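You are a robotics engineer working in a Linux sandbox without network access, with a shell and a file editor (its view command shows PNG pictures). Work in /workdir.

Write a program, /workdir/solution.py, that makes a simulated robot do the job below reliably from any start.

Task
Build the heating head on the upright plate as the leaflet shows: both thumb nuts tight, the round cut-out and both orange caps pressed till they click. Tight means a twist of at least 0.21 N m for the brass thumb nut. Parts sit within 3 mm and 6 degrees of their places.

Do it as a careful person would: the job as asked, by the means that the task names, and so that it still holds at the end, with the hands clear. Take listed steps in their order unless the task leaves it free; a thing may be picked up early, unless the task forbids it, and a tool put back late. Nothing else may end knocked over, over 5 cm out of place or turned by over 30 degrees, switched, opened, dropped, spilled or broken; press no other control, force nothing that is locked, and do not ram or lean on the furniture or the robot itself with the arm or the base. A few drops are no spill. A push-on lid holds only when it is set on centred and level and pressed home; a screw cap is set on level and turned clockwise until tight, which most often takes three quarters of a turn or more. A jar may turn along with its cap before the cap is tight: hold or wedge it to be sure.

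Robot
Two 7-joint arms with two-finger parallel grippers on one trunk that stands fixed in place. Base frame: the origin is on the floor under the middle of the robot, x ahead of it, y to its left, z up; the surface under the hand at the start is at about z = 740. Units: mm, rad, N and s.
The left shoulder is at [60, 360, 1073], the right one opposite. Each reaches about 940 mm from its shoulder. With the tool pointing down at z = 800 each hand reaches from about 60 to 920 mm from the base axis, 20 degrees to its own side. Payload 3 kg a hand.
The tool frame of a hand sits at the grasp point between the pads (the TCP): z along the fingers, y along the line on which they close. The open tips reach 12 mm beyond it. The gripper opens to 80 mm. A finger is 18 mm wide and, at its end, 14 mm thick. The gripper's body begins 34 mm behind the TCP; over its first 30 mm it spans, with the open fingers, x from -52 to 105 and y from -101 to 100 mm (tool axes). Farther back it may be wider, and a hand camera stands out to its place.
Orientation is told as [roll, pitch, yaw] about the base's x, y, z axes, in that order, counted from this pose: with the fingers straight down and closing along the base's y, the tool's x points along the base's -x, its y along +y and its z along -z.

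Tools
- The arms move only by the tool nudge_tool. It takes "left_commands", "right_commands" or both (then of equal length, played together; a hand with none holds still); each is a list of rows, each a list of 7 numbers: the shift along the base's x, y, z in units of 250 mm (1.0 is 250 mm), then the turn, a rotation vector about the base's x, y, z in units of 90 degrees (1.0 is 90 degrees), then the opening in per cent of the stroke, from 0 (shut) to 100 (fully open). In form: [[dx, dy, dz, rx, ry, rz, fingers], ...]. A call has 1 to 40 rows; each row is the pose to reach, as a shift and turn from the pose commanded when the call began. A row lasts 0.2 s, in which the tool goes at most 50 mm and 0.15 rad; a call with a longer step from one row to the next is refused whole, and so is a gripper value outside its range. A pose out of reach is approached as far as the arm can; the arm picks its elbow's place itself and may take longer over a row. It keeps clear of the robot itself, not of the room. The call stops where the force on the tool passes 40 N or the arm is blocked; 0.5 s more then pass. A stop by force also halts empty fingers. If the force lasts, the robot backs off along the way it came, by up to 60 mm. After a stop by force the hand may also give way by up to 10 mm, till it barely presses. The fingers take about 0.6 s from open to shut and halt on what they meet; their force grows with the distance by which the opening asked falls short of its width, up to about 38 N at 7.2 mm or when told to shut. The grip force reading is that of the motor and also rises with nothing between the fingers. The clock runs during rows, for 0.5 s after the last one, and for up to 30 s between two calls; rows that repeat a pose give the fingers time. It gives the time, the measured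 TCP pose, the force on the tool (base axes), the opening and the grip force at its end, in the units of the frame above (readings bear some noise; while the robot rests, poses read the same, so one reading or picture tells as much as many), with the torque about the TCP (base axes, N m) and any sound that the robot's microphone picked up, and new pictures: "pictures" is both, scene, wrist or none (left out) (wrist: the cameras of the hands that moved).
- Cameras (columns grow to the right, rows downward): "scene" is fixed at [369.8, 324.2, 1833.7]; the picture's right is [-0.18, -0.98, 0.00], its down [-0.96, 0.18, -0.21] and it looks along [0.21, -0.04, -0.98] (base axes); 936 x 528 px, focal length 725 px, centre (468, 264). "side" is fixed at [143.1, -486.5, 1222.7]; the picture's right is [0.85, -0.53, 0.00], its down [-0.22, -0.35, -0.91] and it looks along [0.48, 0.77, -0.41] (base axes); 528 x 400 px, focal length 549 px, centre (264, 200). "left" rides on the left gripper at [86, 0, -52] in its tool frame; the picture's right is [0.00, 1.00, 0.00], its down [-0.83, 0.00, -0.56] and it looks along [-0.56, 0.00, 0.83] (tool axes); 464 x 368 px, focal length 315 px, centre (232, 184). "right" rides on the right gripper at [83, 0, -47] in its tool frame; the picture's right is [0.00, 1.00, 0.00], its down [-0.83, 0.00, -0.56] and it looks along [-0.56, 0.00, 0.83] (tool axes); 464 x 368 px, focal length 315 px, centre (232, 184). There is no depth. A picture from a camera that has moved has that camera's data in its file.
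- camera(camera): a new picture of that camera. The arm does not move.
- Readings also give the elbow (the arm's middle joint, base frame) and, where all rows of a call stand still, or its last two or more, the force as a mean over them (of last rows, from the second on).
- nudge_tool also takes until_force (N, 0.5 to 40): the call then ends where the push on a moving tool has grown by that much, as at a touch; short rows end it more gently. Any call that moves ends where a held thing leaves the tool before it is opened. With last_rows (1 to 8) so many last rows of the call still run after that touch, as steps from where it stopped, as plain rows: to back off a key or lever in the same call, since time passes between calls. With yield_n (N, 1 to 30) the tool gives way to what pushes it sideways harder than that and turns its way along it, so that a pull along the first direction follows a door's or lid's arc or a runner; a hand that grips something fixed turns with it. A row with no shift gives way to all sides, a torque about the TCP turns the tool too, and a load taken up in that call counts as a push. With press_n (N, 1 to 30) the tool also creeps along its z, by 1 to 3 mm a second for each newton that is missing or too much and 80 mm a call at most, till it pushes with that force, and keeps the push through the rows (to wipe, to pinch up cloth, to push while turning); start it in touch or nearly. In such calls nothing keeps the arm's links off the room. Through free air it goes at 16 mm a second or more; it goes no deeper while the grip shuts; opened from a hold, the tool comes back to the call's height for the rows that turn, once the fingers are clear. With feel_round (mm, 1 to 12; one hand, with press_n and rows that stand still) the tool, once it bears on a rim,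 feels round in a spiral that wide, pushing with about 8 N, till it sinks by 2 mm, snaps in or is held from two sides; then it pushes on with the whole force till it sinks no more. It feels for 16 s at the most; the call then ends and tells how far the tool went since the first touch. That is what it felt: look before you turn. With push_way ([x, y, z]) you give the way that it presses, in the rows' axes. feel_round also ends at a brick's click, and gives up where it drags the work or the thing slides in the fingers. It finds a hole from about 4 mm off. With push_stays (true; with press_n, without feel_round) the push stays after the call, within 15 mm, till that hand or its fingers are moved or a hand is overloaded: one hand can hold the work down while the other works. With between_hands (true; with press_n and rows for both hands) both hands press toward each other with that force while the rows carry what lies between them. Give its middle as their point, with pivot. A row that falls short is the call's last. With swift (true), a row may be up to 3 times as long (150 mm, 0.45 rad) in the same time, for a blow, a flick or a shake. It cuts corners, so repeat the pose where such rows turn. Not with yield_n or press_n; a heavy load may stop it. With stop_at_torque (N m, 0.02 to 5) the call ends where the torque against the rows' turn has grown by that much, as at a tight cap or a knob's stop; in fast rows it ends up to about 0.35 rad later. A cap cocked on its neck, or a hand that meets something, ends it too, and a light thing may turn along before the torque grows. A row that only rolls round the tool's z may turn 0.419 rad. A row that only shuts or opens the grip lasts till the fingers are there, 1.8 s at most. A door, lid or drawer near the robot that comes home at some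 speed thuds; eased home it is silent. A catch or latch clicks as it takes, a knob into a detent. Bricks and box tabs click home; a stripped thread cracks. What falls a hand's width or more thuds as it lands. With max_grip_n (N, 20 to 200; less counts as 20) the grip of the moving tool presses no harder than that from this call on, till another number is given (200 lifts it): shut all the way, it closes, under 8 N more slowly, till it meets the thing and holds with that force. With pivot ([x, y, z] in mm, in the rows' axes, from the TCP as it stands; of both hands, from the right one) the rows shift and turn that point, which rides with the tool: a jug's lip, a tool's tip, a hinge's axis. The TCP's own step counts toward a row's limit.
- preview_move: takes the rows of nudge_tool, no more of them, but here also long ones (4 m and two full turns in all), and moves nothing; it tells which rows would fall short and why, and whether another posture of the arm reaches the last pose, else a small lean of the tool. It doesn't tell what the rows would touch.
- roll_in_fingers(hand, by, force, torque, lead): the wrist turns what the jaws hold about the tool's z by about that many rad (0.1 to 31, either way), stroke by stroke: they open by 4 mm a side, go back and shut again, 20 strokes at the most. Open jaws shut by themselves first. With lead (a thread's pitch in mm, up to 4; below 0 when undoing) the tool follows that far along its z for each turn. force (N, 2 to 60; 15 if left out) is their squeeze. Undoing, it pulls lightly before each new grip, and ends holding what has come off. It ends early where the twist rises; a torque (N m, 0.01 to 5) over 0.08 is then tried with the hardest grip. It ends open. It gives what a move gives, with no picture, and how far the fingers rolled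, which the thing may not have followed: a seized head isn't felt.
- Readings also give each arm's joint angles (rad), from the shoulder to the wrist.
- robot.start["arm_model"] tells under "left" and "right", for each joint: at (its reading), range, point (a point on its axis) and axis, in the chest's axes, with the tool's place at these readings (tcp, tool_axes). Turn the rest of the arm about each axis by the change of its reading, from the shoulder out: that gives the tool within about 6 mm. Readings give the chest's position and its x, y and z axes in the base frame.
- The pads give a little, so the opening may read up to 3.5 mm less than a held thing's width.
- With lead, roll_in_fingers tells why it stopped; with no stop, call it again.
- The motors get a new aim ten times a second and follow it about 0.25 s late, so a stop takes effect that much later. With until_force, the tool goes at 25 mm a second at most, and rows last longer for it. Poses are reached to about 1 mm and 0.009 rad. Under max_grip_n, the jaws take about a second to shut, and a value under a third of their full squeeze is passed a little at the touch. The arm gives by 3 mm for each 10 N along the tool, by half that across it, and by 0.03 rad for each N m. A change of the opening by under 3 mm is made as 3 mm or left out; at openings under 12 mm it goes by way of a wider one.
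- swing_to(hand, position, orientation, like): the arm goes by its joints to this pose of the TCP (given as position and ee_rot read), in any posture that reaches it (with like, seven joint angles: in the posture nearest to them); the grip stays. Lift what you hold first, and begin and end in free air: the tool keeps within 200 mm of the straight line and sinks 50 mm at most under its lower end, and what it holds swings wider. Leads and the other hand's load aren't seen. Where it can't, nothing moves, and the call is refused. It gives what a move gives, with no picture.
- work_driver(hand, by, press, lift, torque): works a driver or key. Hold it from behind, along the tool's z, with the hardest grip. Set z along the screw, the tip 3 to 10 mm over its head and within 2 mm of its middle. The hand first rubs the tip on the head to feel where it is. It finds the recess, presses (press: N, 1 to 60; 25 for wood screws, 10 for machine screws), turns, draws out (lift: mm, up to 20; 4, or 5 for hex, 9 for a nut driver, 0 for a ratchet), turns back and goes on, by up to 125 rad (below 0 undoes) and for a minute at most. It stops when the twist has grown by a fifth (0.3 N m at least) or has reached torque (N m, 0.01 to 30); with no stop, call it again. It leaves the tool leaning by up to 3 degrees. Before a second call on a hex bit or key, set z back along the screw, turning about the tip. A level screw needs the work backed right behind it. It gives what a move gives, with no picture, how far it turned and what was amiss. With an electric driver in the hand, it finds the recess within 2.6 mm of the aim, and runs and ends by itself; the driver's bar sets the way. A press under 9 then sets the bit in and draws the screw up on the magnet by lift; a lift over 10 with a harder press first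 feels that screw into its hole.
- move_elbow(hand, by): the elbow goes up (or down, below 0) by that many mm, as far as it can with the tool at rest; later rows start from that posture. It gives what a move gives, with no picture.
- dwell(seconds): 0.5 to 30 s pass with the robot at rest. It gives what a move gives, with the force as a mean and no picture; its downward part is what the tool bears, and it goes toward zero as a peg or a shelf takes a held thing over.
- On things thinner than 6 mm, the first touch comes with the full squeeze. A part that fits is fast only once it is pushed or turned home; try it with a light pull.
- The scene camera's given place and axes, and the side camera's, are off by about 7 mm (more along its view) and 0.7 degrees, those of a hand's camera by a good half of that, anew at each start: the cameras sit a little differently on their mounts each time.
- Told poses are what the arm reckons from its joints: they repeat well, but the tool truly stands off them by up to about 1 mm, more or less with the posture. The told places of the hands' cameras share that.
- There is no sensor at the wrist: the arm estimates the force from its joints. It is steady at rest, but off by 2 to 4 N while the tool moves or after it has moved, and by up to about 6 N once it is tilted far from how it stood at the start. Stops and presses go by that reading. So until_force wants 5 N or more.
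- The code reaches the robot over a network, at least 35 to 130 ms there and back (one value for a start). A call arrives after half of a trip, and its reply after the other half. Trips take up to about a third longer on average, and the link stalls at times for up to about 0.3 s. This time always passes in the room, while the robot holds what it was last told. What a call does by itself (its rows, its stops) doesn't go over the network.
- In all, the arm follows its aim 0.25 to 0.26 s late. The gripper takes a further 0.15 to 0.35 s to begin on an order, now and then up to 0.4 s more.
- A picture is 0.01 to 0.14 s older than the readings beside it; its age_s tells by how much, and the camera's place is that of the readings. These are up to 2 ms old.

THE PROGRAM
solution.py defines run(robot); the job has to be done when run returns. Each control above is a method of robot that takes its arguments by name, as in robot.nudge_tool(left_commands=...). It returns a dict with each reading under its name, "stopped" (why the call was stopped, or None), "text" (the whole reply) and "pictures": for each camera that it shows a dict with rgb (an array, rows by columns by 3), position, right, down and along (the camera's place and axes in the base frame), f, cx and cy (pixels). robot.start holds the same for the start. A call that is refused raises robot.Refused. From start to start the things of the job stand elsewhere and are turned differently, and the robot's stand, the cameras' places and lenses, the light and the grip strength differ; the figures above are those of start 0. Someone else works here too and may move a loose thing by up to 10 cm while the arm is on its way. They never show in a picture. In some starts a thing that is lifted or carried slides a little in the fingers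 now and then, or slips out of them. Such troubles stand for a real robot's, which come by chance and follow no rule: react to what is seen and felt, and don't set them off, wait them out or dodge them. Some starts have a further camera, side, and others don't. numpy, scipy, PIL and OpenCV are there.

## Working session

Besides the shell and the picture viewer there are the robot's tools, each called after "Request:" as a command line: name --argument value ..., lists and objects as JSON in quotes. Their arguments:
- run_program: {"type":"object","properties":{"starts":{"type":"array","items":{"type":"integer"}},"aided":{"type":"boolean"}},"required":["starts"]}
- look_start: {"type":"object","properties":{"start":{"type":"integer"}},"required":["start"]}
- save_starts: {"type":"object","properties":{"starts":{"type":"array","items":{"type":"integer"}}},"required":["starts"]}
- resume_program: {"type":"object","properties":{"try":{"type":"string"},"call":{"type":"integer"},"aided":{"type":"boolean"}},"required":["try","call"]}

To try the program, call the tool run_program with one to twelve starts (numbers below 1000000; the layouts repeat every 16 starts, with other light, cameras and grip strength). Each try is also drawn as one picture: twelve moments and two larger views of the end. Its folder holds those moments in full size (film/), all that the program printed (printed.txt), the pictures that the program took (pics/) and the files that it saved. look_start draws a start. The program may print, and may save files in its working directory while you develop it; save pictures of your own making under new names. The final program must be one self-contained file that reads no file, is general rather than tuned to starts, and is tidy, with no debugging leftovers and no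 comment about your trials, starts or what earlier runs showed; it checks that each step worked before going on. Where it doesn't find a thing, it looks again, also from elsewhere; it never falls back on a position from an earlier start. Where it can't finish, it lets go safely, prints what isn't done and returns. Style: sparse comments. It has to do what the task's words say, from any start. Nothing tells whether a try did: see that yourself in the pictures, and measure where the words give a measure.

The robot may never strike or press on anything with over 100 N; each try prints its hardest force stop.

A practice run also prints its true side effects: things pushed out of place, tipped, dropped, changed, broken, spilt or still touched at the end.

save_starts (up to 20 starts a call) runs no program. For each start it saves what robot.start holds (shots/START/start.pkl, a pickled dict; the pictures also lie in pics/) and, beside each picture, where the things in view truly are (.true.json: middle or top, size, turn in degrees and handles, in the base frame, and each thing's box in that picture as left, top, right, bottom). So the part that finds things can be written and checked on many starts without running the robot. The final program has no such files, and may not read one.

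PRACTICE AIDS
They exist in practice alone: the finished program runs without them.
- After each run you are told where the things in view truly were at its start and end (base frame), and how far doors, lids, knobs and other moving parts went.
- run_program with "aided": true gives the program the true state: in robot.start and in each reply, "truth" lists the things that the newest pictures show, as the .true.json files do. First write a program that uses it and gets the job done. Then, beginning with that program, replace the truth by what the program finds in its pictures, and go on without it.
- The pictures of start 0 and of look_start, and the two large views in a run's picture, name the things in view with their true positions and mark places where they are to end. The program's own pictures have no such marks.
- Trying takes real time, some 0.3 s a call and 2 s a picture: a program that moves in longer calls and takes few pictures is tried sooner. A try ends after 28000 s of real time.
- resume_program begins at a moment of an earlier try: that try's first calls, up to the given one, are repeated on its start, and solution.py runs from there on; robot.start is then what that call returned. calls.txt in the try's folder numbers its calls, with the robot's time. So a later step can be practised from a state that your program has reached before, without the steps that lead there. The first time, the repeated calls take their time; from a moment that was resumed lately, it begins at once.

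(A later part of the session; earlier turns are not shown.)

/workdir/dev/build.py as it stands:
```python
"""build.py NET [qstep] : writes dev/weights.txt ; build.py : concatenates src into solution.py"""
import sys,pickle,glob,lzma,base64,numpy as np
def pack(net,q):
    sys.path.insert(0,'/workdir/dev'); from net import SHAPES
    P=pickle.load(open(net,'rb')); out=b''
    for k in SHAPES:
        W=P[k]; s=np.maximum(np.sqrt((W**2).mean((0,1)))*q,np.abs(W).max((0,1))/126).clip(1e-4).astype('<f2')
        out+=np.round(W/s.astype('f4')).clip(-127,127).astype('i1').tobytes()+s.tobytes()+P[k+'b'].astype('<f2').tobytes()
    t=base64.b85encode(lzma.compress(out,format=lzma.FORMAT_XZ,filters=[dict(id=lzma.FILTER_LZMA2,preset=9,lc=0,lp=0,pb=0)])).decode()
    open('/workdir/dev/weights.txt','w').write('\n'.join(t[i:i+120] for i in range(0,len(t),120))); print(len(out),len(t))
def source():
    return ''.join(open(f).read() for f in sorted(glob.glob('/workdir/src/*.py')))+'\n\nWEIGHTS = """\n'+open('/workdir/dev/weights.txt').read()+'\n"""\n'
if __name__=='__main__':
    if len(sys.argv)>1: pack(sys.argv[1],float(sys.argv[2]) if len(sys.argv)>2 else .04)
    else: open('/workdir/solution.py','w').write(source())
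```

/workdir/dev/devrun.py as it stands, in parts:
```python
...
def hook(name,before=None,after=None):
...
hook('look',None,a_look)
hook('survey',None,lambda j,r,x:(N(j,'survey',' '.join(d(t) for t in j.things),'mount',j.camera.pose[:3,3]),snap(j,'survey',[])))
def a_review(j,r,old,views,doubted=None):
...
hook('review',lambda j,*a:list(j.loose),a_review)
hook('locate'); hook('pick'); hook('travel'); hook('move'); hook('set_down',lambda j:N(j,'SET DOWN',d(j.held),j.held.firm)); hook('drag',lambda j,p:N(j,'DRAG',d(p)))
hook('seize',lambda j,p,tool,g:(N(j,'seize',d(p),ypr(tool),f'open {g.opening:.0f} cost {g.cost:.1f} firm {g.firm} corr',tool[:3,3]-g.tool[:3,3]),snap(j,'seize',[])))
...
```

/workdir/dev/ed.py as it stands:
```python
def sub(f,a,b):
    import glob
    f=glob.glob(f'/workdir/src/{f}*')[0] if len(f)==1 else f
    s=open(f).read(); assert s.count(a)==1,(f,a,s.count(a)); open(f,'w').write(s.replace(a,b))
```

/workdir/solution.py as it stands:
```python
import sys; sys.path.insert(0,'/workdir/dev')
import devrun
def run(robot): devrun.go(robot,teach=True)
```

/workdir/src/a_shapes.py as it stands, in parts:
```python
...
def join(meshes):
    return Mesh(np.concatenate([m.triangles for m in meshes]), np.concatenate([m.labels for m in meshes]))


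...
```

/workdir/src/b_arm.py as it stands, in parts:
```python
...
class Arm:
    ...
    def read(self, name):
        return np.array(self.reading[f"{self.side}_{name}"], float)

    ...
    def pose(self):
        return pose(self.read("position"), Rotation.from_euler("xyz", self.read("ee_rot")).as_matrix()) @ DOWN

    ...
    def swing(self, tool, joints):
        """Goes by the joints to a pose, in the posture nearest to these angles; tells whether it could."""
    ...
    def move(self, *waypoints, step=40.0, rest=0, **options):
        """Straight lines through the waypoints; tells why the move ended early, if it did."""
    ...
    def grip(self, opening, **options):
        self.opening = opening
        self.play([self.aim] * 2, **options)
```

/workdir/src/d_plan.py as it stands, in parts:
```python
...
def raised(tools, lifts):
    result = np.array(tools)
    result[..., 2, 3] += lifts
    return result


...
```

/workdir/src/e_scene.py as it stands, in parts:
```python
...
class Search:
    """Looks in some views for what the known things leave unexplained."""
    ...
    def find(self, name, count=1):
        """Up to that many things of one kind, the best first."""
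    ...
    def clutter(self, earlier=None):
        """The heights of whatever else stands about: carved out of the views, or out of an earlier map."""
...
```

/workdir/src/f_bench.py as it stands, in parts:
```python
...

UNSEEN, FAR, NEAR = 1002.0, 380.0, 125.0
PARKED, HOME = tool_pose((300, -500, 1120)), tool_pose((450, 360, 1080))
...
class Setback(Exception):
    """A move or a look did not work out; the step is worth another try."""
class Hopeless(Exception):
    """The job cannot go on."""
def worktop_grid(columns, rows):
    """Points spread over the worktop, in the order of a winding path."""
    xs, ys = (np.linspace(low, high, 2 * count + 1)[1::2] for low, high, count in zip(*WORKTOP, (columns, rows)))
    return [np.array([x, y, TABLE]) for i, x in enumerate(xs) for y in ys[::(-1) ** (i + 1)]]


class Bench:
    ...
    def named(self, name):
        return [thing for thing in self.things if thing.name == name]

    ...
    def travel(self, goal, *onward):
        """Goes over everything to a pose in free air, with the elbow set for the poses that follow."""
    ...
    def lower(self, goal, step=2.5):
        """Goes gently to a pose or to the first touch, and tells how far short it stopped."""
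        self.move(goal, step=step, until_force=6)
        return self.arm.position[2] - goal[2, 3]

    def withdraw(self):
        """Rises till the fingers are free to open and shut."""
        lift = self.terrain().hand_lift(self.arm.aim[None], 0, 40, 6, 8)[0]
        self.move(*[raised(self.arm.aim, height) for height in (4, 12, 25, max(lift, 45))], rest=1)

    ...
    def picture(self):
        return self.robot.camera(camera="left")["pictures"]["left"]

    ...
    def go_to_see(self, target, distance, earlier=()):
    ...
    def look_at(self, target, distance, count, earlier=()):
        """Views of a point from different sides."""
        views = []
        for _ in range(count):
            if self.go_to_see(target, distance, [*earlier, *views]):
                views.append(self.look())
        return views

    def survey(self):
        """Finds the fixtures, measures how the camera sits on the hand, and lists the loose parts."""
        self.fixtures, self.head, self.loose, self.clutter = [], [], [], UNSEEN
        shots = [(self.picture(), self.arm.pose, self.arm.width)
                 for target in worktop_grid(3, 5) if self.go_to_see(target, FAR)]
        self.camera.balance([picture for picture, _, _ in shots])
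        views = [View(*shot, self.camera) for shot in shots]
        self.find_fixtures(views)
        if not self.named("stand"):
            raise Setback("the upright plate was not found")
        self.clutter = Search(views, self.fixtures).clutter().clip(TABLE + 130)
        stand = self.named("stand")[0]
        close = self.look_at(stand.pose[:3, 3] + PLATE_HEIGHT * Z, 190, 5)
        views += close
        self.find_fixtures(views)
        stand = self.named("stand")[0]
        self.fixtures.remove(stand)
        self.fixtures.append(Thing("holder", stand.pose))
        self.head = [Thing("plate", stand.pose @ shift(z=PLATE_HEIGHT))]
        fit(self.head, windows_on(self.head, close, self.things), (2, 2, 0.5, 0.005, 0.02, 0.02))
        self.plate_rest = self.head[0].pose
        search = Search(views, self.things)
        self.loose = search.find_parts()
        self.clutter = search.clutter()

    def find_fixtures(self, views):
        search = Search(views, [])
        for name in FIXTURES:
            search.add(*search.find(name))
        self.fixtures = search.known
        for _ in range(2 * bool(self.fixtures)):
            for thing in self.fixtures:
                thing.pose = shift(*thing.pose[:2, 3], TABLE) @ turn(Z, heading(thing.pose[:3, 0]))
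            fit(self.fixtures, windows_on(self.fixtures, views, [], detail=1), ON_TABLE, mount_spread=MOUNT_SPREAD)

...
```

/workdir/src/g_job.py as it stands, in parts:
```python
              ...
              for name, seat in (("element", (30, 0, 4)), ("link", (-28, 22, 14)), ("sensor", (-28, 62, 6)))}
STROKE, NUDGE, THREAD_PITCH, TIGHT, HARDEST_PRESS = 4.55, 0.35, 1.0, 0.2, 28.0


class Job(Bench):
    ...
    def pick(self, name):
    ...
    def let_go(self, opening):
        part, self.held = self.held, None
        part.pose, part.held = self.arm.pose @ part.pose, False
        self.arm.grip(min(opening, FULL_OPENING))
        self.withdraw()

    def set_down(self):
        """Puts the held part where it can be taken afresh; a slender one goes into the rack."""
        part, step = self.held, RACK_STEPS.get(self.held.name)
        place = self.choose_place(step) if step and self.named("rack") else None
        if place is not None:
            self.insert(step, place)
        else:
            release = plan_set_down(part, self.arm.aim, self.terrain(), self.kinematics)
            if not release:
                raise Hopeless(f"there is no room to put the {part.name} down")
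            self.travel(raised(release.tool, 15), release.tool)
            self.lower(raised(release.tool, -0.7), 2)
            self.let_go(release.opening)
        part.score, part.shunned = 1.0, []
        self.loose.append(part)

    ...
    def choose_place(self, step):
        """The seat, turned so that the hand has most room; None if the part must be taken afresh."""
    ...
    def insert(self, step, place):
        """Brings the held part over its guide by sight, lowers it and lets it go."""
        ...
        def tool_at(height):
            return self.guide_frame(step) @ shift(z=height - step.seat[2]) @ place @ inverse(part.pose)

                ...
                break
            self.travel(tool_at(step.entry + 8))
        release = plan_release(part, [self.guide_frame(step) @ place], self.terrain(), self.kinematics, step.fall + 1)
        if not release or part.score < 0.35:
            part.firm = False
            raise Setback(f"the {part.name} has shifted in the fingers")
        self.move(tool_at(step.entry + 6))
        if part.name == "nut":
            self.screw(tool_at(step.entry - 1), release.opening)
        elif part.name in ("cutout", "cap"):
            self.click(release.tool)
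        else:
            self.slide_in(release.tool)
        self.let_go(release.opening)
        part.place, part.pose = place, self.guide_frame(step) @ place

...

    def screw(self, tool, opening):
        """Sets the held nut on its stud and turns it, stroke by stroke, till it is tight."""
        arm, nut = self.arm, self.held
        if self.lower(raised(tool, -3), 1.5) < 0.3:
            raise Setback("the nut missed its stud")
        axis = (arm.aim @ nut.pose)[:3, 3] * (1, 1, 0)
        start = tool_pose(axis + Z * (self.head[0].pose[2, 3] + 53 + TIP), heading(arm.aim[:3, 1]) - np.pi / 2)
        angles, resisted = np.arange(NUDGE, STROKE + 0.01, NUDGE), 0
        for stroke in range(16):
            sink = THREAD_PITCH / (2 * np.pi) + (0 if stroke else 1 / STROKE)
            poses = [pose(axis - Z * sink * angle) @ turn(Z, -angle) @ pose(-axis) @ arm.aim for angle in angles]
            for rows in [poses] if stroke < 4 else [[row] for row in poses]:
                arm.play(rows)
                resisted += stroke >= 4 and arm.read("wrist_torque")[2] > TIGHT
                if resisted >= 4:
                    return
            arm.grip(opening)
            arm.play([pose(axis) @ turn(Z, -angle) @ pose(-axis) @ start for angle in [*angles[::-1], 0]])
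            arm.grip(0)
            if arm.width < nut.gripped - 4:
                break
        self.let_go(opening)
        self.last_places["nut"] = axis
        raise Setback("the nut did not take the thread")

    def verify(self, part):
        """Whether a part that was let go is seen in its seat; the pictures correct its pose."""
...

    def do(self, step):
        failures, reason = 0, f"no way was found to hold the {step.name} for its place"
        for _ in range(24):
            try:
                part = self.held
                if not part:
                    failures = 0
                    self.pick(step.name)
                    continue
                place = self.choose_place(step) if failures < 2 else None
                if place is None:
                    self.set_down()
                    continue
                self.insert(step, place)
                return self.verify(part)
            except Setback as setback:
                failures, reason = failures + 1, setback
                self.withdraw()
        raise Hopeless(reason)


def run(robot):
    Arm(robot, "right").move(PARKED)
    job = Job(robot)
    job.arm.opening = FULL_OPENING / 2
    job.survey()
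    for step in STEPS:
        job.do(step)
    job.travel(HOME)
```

```bash
cd /workdir/dev && cat > q.py <<'E'
from ed import sub
import glob
f=glob.glob('/workdir/src/g*')[0]; s=open(f).read(); s=s[:s.index('    def do(self, step):')]+'''    def do(self, step):
        """Tries a step till its part is seen in its seat; a part that will not go in is taken afresh."""
        failures, reason = 0, f"no way was found to hold the {step.name} for its place"
        for _ in range(30):
            try:
                part = self.held
                if not part:
                    failures = 0
                    self.pick(step.name)
                    continue
                place = self.choose_place(step) if failures < 2 else None
                if place is None:
                    self.set_down(use_rack=failures < 4)
                    continue
                self.insert(step, place)
                return self.verify(part)
            except Setback as setback:
                failures, reason = failures + 1, setback
                with suppress(Setback):
                    self.withdraw()
        raise Hopeless(reason)

    def prepare(self):
        """Parks the other arm and surveys the table, from another height if a fixture does not show."""
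        other = Arm(self.robot, "right")
        if other.move(PARKED) and not other.swing(PARKED, other.joints):
            raise Hopeless("the right arm could not be parked")
        self.arm.opening = FULL_OPENING / 2
        for distance, needed in ((380, FIXTURES), (310, FIXTURES), (430, ("stand",))):
            with suppress(Setback):
                return self.survey(distance, needed)
        raise Hopeless("the upright plate was not found")

    def retire(self):
        """Puts down whatever is still held and takes the hand away."""
        with suppress(Setback, Hopeless):
            if self.held:
                self.set_down(use_rack=False)
        with suppress(Setback):
            if self.held:
                self.lower(raised(self.arm.aim, TABLE - self.arm.aim[2, 3]))
                self.let_go(self.arm.width + 8)
        with suppress(Setback):
            self.travel(HOME)


def run(robot):
    job, remaining = Job(robot), list(STEPS)
    try:
        job.prepare()
        while remaining:
            job.do(remaining[0])
            del remaining[0]
    except (Hopeless, robot.Refused) as reason:
        print(f"Stopped: {reason}. Not fitted: {', '.join(step.name for step in remaining)}.")
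    with suppress(robot.Refused):
        job.retire()
'''
open(f,'w').write(s)
sub('g','''    def set_down(self):
        """Puts the held part where it can be taken afresh; a slender one goes into the rack."""
        part, step = self.held, RACK_STEPS.get(self.held.name)
        place = self.choose_place(step) if step and self.named("rack") else None
''','''    def set_down(self, use_rack):
        """Puts the held part where it can be taken afresh; a slender one goes into the rack if it can."""
        part, step = self.held, RACK_STEPS.get(self.held.name)
        place = self.choose_place(step) if use_rack and step and self.named("rack") else None
''')
sub('f','''    def survey(self):''','''    def survey(self, distance, needed):''')
sub('f','''if self.go_to_see(target, FAR)]
''','''if self.go_to_see(target, distance)] or [
                     (self.picture(), self.arm.pose, self.arm.width)]
''')
sub('f','''        shots = [(self.picture(), self.arm.pose, self.arm.width)
                 for target in worktop_grid(3, 5) if self.go_to_see(target, distance)] or [
                     (self.picture(), self.arm.pose, self.arm.width)]
''','''        shots = []
        for target in worktop_grid(3, 5):
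            self.go_to_see(target, distance)
            shots.append((self.picture(), self.arm.pose, self.arm.width))
''')
sub('f','''        if not self.named("stand"):
            raise Setback("the upright plate was not found")
        self.clutter = Search(views, self.fixtures).clutter().clip(TABLE + 130)
        stand = self.named("stand")[0]
        close = self.look_at(stand.pose[:3, 3] + PLATE_HEIGHT * Z, 190, 5)
        views += close
        self.find_fixtures(views)
        stand''','''        self.clutter = Search(views, self.fixtures).clutter().clip(TABLE + 130)
        close = self.look_at(self.named("stand")[0].pose[:3, 3] + PLATE_HEIGHT * Z, 190, 5)
        views += close
        self.find_fixtures(views, needed)
        stand''')
sub('f','''        self.find_fixtures(views)
''','''        self.find_fixtures(views, ("stand",))
''')
sub('f','''    def find_fixtures(self, views):
        search = Search(views, [])
        for name in FIXTURES:
            search.add(*search.find(name))
        self.fixtures = search.known
        for _ in range(2 * bool(self.fixtures)):
''','''    def find_fixtures(self, views, needed):
        search = Search(views, [])
        for name in FIXTURES:
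            search.add(*search.find(name))
        self.fixtures = search.known
        if not all(self.named(name) for name in needed):
            raise Setback("a fixture was not found")
        for _ in range(2):
''')
sub('f','UNSEEN, FAR, NEAR = 1002.0, 380.0, 125.0','UNSEEN, NEAR = 1002.0, 125.0')
sub('g','''            self.screw(tool_at(step.entry - 1), release.opening)
''','''            release.opening = NUT_OPENING
            self.screw(tool_at(step.entry - 1))
''')
sub('g','def screw(self, tool, opening):','def screw(self, tool):')
sub('g','''            arm.grip(opening)
            arm.play''','''            arm.grip(NUT_OPENING)
            arm.play''')
sub('g','''        self.let_go(opening)
        self.last_places["nut"]''','''        self.let_go(NUT_OPENING)
        self.last_places["nut"]''')
sub('g','''STROKE, NUDGE, THREAD_PITCH, TIGHT, HARDEST_PRESS = 4.55, 0.35, 1.0, 0.2, 28.0
''','''STROKE, NUDGE, THREAD_PITCH, NUT_OPENING, TIGHT, HARDEST_PRESS = 4.55, 0.35, 1.0, 33.0, 0.2, 28.0
''')
sub('/workdir/dev/devrun.py',"hook('survey',None,lambda j,r,x:","hook('survey',None,lambda j,r,x,*a:")
sub('/workdir/dev/devrun.py',"hook('set_down',lambda j:","hook('set_down',lambda j,**k:")
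sub('/workdir/dev/devrun.py',"s+=.3\n","s+=.3\n        elif t.name in('nut','cap','cutout') and not t.held and c[2]>885: s+=.3\n")
E
python3 q.py; sleep 500; cat n3.log
```

```text
0.17 step 4278 syn/real [[0.1887, 0.0833], [0.1303, 0.0637]]
0.33 step 8891 syn/real [[0.19, 0.0884], [0.1221, 0.0575]]
0.50 step 13928 syn/real [[0.1769, 0.0817], [0.1058, 0.054]]
```

```bash
sleep 560; cat /workdir/dev/n3.log
```

```text
0.17 step 4278 syn/real [[0.1887, 0.0833], [0.1303, 0.0637]]
0.33 step 8891 syn/real [[0.19, 0.0884], [0.1221, 0.0575]]
0.50 step 13928 syn/real [[0.1769, 0.0817], [0.1058, 0.054]]
0.67 step 18942 syn/real [[0.1576, 0.0767], [0.0876, 0.0488]]
0.83 step 23058 syn/real [[0.1405, 0.0687], [0.0744, 0.0433]]
```

```bash
cd /workdir/dev; while pgrep -f "net.py" >/dev/null; do sleep 5; done; tail -1 n3.log; python3 build.py n3.pkl; (timeout 400 python3 fake.py 16 > /tmp/a.txt 2>&1 & timeout 400 python3 fake.py 24 link > /tmp/b.txt 2>&1; wait); cat /tmp/a.txt /tmp/b.txt | cut -c1-900; ./mk "teach=True"
```

```text
end 27329 [[0.1295, 0.0642], [0.0625, 0.0394]]
111908 116695
END calls 791 t 1401.8000000000056 cpu 194 
placed 19 of 19 worst 0.2123474175332854 [] mem 279
END calls 859 t 1560.7000000000057 cpu 221 103:the link slipped out of the fingers
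placed 19 of 19 worst 0.31665351859306357 [] mem 303
```

Request:
run_program --starts '[100,101,102,103,105,106]' --aided true

```text
start 100: the program ran to its end; ended at 1476 s after 854 calls; force stops 0; side effects: none; picture: runs/029_start100/film.png
truly, at the start (base frame, mm): hairpin heating element middle [582.0, 525.0, 804.0], turned -90.0 degrees; brass heat sensor middle [477.0, 755.0, 763.0], turned 52.0 degrees; red thermal link middle [524.0, 262.0, 758.0], turned -90.0 degrees; blue ceramic bead middle [500.0, 323.0, 746.0], turned 123.0 degrees; steel spacer middle [683.0, 60.0, 749.0], turned -179.0 degrees; white ceramic bush middle [524.0, 503.0, 775.0], turned -90.0 degrees; blue ceramic bead middle [690.0, 336.0, 746.0], turned -135.0 degrees; steel spacer middle [457.0, -87.0, 749.0], turned 89.0 degrees; white ceramic bush middle [524.0, 463.0, 775.0], turned -90.0 degrees; steel heat shield middle [377.0, 278.0, 746.0], turned -179.0 degrees; brown insulating pad middle [370.0, 514.0, 745.0], turned -95.0 degrees; black flange middle [702.0, 169.0, 746.0], turned 40.0 degrees; yellow earth tag middle [559.0, 97.0, 753.0], turned -97.0 degrees; steel washer middle [565.0, 22.0, 749.0], turned -93.0 degrees; brass thumb nut middle [468.0, 167.0, 747.0], turned -68.0 degrees; orange terminal cap middle [469.0, 378.0, 746.0], turned 164.0 degrees
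truly, at the end (base frame, mm): hairpin heating element middle [605.0, 300.0, 852.0], turned -90.0 degrees; brass heat sensor middle [605.0, 264.0, 847.0], turned -64.0 degrees; red thermal link middle [605.0, 337.0, 850.0], turned -61.0 degrees; blue ceramic bead middle [604.0, 319.0, 862.0], turned 117.0 degrees; steel spacer middle [605.0, 357.0, 863.0], turned 68.0 degrees; white ceramic bush middle [606.0, 281.0, 895.0], turned -91.0 degrees; blue ceramic bead middle [605.0, 281.0, 863.0], turned -98.0 degrees; steel spacer middle [605.0, 244.0, 863.0], turned 105.0 degrees; white ceramic bush middle [606.0, 319.0, 895.0], turned 116.0 degrees; steel heat shield middle [605.0, 301.0, 868.0], turned -90.0 degrees; brown insulating pad middle [605.0, 301.0, 879.0], turned -90.0 degrees; black flange middle [606.0, 301.0, 890.0], turned 90.0 degrees; yellow earth tag middle [591.0, 356.0, 899.0], turned -89.0 degrees; steel washer middle [605.0, 244.0, 895.0], turned -87.0 degrees; brass thumb nut middle [605.0, 356.0, 904.0], turned -97.0 degrees; orange terminal cap middle [428.0, 157.0, 747.0], turned -165.0 degrees
        ^^^^^^^^^^^^^^^^^^^^^^^^^^^^^^^^^^^^^^^^^^^^^^^^^
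RuntimeError: too many calls in this step

END calls 855 t 1476.4 cpu 211

start 101: the program ran to its end; ended at 1128 s after 714 calls; force stops 1, the hardest at 59 N; side effects: none; picture: runs/029_start101/film.png
truly, at the start (base frame, mm): hairpin heating element middle [682.0, 525.0, 804.0], turned -90.0 degrees; brass heat sensor middle [515.0, 445.0, 763.0], turned 83.0 degrees; red thermal link middle [767.0, 310.0, 758.0], turned 75.0 degrees; blue ceramic bead middle [827.0, 265.0, 746.0], turned -171.0 degrees; steel spacer middle [619.0, 306.0, 749.0], turned 116.0 degrees; white ceramic bush middle [624.0, 503.0, 775.0], turned -90.0 degrees; blue ceramic bead middle [529.0, 261.0, 746.0], turned 32.0 degrees; steel spacer middle [575.0, -28.0, 749.0], turned 169.0 degrees; white ceramic bush middle [624.0, 463.0, 775.0], turned -90.0 degrees; steel heat shield middle [760.0, 563.0, 746.0], turned 99.0 degrees; brown insulating pad middle [525.0, 162.0, 745.0], turned 114.0 degrees; black flange middle [818.0, 99.0, 746.0], turned 114.0 degrees; yellow earth tag middle [654.0, 113.0, 758.0], turned -85.0 degrees; steel washer middle [665.0, 77.0, 749.0], turned -109.0 degrees; brass thumb nut middle [731.0, -45.0, 747.0], turned 37.0 degrees; orange terminal cap middle [609.0, 651.0, 746.0], turned -67.0 degrees
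truly, at the end (base frame, mm): hairpin heating element middle [705.0, 300.0, 852.0], turned -90.0 degrees; brass heat sensor middle [705.0, 263.0, 847.0], turned 45.0 degrees; red thermal link middle [705.0, 337.0, 850.0], turned 120.0 degrees; blue ceramic bead middle [705.0, 319.0, 862.0], turned -174.0 degrees; steel spacer middle [704.0, 245.0, 863.0], turned 177.0 degrees; white ceramic bush middle [624.0, 503.0, 775.0], turned -90.0 degrees; blue ceramic bead middle [705.0, 281.0, 862.0], turned 38.0 degrees; steel spacer middle [705.0, 356.0, 863.0], turned -147.0 degrees; white ceramic bush middle [624.0, 463.0, 775.0], turned -90.0 degrees; steel heat shield middle [704.0, 300.0, 868.0], turned 90.0 degrees; brown insulating pad middle [705.0, 300.0, 879.0], turned 90.0 degrees; black flange middle [704.0, 301.0, 890.0], turned 90.0 degrees; yellow earth tag middle [690.0, 358.0, 899.0], turned -93.0 degrees; steel washer middle [705.0, 245.0, 895.0], turned -40.0 degrees; brass thumb nut middle [705.0, 356.0, 903.0], turned -148.0 degrees; orange terminal cap middle [609.0, 651.0, 746.0], turned -67.0 degrees
        ^^^^^^^^^^^^^^^^^^^^^^^^^^^^^^^^^^^^^^^^^^^^^^^^^
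RuntimeError: too many calls in this step

END calls 715 t 1127.9 cpu 155 472:the nut did not take the thread | 705:the nut did not take the thread

start 102: the program ran to its end; ended at 1673 s after 984 calls; force stops 1, the hardest at 40 N; side effects: none; picture: runs/029_start102/film.png
truly, at the start (base frame, mm): hairpin heating element middle [582.0, 675.0, 804.0], turned -90.0 degrees; brass heat sensor middle [510.0, 578.0, 763.0], turned -166.0 degrees; red thermal link middle [470.0, 552.0, 758.0], turned -128.0 degrees; blue ceramic bead middle [636.0, 591.0, 746.0], turned 65.0 degrees; steel spacer middle [382.0, 215.0, 749.0], turned -137.0 degrees; white ceramic bush middle [524.0, 653.0, 775.0], turned -90.0 degrees; blue ceramic bead middle [688.0, 501.0, 746.0], turned 135.0 degrees; steel spacer middle [463.0, 159.0, 749.0], turned -81.0 degrees; white ceramic bush middle [524.0, 613.0, 775.0], turned -90.0 degrees; steel heat shield middle [641.0, 892.0, 746.0], turned 99.0 degrees; brown insulating pad middle [407.0, 404.0, 745.0], turned -12.0 degrees; black flange middle [727.0, 289.0, 746.0], turned 108.0 degrees; yellow earth tag middle [552.0, 263.0, 757.0], turned -95.0 degrees; steel washer middle [546.0, 187.0, 749.0], turned -115.0 degrees; brass thumb nut middle [632.0, 106.0, 747.0], turned 81.0 degrees; orange terminal cap middle [745.0, 689.0, 746.0], turned -85.0 degrees
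truly, at the end (base frame, mm): hairpin heating element middle [605.0, 451.0, 852.0], turned -90.0 degrees; brass heat sensor middle [605.0, 413.0, 847.0], turned -174.0 degrees; red thermal link middle [605.0, 487.0, 850.0], turned -146.0 degrees; blue ceramic bead middle [606.0, 432.0, 862.0], turned 64.0 degrees; steel spacer middle [605.0, 507.0, 863.0], turned 64.0 degrees; white ceramic bush middle [605.0, 431.0, 895.0], turned -73.0 degrees; steel spacer middle [605.0, 395.0, 863.0], turned 42.0 degrees; white ceramic bush middle [605.0, 469.0, 895.0], turned 107.0 degrees; steel heat shield middle [605.0, 450.0, 868.0], turned 90.0 degrees; brown insulating pad middle [605.0, 450.0, 879.0], turned 90.0 degrees; black flange middle [606.0, 451.0, 890.0], turned 90.0 degrees; yellow earth tag middle [590.0, 507.0, 899.0], turned -90.0 degrees; steel washer middle [605.0, 395.0, 895.0], turned -71.0 degrees; brass thumb nut middle [605.0, 506.0, 903.0], turned -74.0 degrees; orange terminal cap middle [605.0, 470.0, 914.0], turned 123.0 degrees; brass thumb nut middle [605.0, 394.0, 904.0], turned 149.0 degrees
END calls 984 t 1672.9 cpu 237 230:the spacer slipped out of the fingers | 420:the fingers missed the tag | 490:the washer slipped out of the fingers | 724:the cutout has shifted in the fingers

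start 103: the program ran to its end; ended at 1041 s after 562 calls; force stops 0; side effects: none; picture: runs/029_start103/film.png
truly, at the start (base frame, mm): hairpin heating element middle [632.0, 575.0, 804.0], turned -90.0 degrees; brass heat sensor middle [527.0, 714.0, 763.0], turned 76.0 degrees; red thermal link middle [692.0, 588.0, 758.0], turned -93.0 degrees; blue ceramic bead middle [518.0, 294.0, 746.0], turned 121.0 degrees; steel spacer middle [556.0, -62.0, 749.0], turned 178.0 degrees; white ceramic bush middle [574.0, 553.0, 775.0], turned -90.0 degrees; blue ceramic bead middle [498.0, 239.0, 746.0], turned 22.0 degrees; steel spacer middle [695.0, 137.0, 749.0], turned 151.0 degrees; white ceramic bush middle [574.0, 513.0, 775.0], turned -90.0 degrees; steel heat shield middle [828.0, 690.0, 746.0], turned -168.0 degrees; brown insulating pad middle [420.0, 350.0, 745.0], turned -50.0 degrees; black flange middle [773.0, 25.0, 746.0], turned 94.0 degrees; yellow earth tag middle [600.0, 133.0, 753.0], turned -91.0 degrees; steel washer middle [619.0, 72.0, 754.0], turned -83.0 degrees; brass thumb nut middle [786.0, 363.0, 747.0], turned 165.0 degrees; orange terminal cap middle [430.0, 551.0, 746.0], turned 150.0 degrees
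truly, at the end (base frame, mm): hairpin heating element middle [655.0, 349.0, 852.0], turned -90.0 degrees; brass heat sensor middle [655.0, 313.0, 847.0], turned -22.0 degrees; red thermal link middle [655.0, 387.0, 850.0], turned 45.0 degrees; blue ceramic bead middle [655.0, 369.0, 862.0], turned 131.0 degrees; steel spacer middle [655.0, 294.0, 863.0], turned 156.0 degrees; white ceramic bush middle [574.0, 553.0, 775.0], turned -90.0 degrees; blue ceramic bead middle [656.0, 330.0, 862.0], turned 82.0 degrees; steel spacer middle [655.0, 405.0, 863.0], turned -150.0 degrees; white ceramic bush middle [574.0, 513.0, 775.0], turned -90.0 degrees; steel heat shield middle [655.0, 349.0, 868.0], turned 90.0 degrees; brown insulating pad middle [655.0, 349.0, 879.0], turned -90.0 degrees; black flange middle [655.0, 350.0, 890.0], turned 91.0 degrees; yellow earth tag middle [640.0, 406.0, 899.0], turned -90.0 degrees; steel washer middle [619.0, 72.0, 754.0], turned -83.0 degrees; brass thumb nut middle [786.0, 363.0, 747.0], turned 165.0 degrees; orange terminal cap middle [430.0, 551.0, 746.0], turned 150.0 degrees
        ^^^^^^^^^^^^^^^^^^^^^^^^^^^^^^^^^^^^^^^^^^^^^^^^^
RuntimeError: too many calls in this step

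END calls 563 t 1041.2 cpu 198 232:the spacer is no longer where it was

start 105: the program ran to its end; ended at 1859 s after 1084 calls; force stops 0; side effects: none; picture: runs/029_start105/film.png
truly, at the start (base frame, mm): hairpin heating element middle [582.0, 575.0, 804.0], turned -90.0 degrees; brass heat sensor middle [640.0, 601.0, 763.0], turned 21.0 degrees; red thermal link middle [450.0, 579.0, 758.0], turned 37.0 degrees; blue ceramic bead middle [543.0, 133.0, 754.0], turned 159.0 degrees; steel spacer middle [404.0, 214.0, 749.0], turned 159.0 degrees; white ceramic bush middle [524.0, 553.0, 775.0], turned -90.0 degrees; blue ceramic bead middle [449.0, 200.0, 746.0], turned 35.0 degrees; steel spacer middle [648.0, 317.0, 759.0], turned 175.0 degrees; white ceramic bush middle [524.0, 513.0, 775.0], turned -90.0 degrees; steel heat shield middle [723.0, 705.0, 746.0], turned 115.0 degrees; brown insulating pad middle [371.0, 384.0, 745.0], turned 173.0 degrees; black flange middle [693.0, 31.0, 746.0], turned -161.0 degrees; yellow earth tag middle [550.0, 174.0, 761.0], turned -84.0 degrees; steel washer middle [583.0, 104.0, 749.0], turned -107.0 degrees; brass thumb nut middle [474.0, 308.0, 747.0], turned 74.0 degrees; orange terminal cap middle [379.0, 510.0, 746.0], turned -12.0 degrees
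truly, at the end (base frame, mm): hairpin heating element middle [605.0, 349.0, 852.0], turned -90.0 degrees; brass heat sensor middle [605.0, 313.0, 847.0], turned 60.0 degrees; red thermal link middle [605.0, 386.0, 850.0], turned 103.0 degrees; blue ceramic bead middle [604.0, 330.0, 862.0], turned -156.0 degrees; steel spacer middle [605.0, 405.0, 863.0], turned -78.0 degrees; white ceramic bush middle [606.0, 330.0, 895.0], turned -63.0 degrees; blue ceramic bead middle [604.0, 368.0, 863.0], turned 56.0 degrees; steel spacer middle [605.0, 293.0, 863.0], turned 75.0 degrees; white ceramic bush middle [606.0, 368.0, 895.0], turned -147.0 degrees; steel heat shield middle [605.0, 349.0, 868.0], turned 90.0 degrees; brown insulating pad middle [605.0, 349.0, 879.0], turned -90.0 degrees; black flange middle [605.0, 349.0, 890.0], turned -90.0 degrees; yellow earth tag middle [591.0, 405.0, 899.0], turned -89.0 degrees; brass thumb nut middle [605.0, 406.0, 903.0], turned -19.0 degrees; orange terminal cap middle [606.0, 367.0, 914.0], turned -133.0 degrees; brass thumb nut middle [605.0, 294.0, 903.0], turned 58.0 degrees
END calls 1084 t 1859.0 cpu 244 794:the cutout has shifted in the fingers | 823:the cutout has shifted in the fingers

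start 106: the program ran to its end; ended at 1523 s after 883 calls; force stops 2, the hardest at 40 N; side effects: none; picture: runs/029_start106/film.png
truly, at the start (base frame, mm): hairpin heating element middle [582.0, 575.0, 804.0], turned -90.0 degrees; brass heat sensor middle [551.0, 413.0, 763.0], turned 148.0 degrees; red thermal link middle [581.0, 455.0, 758.0], turned 41.0 degrees; blue ceramic bead middle [737.0, 0.0, 746.0], turned 163.0 degrees; steel spacer middle [521.0, 311.0, 749.0], turned -62.0 degrees; white ceramic bush middle [524.0, 553.0, 775.0], turned -90.0 degrees; blue ceramic bead middle [476.0, 336.0, 746.0], turned 13.0 degrees; steel spacer middle [542.0, 2.0, 749.0], turned 74.0 degrees; white ceramic bush middle [524.0, 513.0, 775.0], turned -90.0 degrees; steel heat shield middle [684.0, 534.0, 746.0], turned -79.0 degrees; brown insulating pad middle [359.0, 285.0, 745.0], turned -27.0 degrees; black flange middle [412.0, 89.0, 746.0], turned -11.0 degrees; yellow earth tag middle [551.0, 171.0, 762.0], turned -87.0 degrees; steel washer middle [558.0, 117.0, 749.0], turned -105.0 degrees; brass thumb nut middle [720.0, 53.0, 747.0], turned 131.0 degrees; orange terminal cap middle [476.0, 532.0, 746.0], turned 122.0 degrees
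truly, at the end (base frame, mm): hairpin heating element middle [605.0, 349.0, 852.0], turned -90.0 degrees; brass heat sensor middle [605.0, 313.0, 847.0], turned 119.0 degrees; red thermal link middle [606.0, 387.0, 850.0], turned 39.0 degrees; steel spacer middle [605.0, 293.0, 863.0], turned -23.0 degrees; white ceramic bush middle [606.0, 368.0, 895.0], turned 172.0 degrees; blue ceramic bead middle [605.0, 330.0, 863.0], turned 14.0 degrees; steel spacer middle [606.0, 406.0, 863.0], turned -117.0 degrees; white ceramic bush middle [606.0, 330.0, 895.0], turned -112.0 degrees; steel heat shield middle [605.0, 349.0, 868.0], turned -90.0 degrees; brown insulating pad middle [606.0, 349.0, 879.0], turned -90.0 degrees; black flange middle [606.0, 350.0, 890.0], turned 90.0 degrees; yellow earth tag middle [591.0, 406.0, 899.0], turned -90.0 degrees; brass thumb nut middle [605.0, 406.0, 904.0], turned -18.0 degrees; orange terminal cap middle [605.0, 368.0, 914.0], turned -119.0 degrees; brass thumb nut middle [605.0, 294.0, 903.0], turned 23.0 degrees; orange terminal cap middle [605.0, 330.0, 914.0], turned -146.0 degrees
END calls 883 t 1522.7 cpu 222 83:the arm was stopped on its way | 86:the arm was stopped on its way | 633:the cutout has shifted in the fingers
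```

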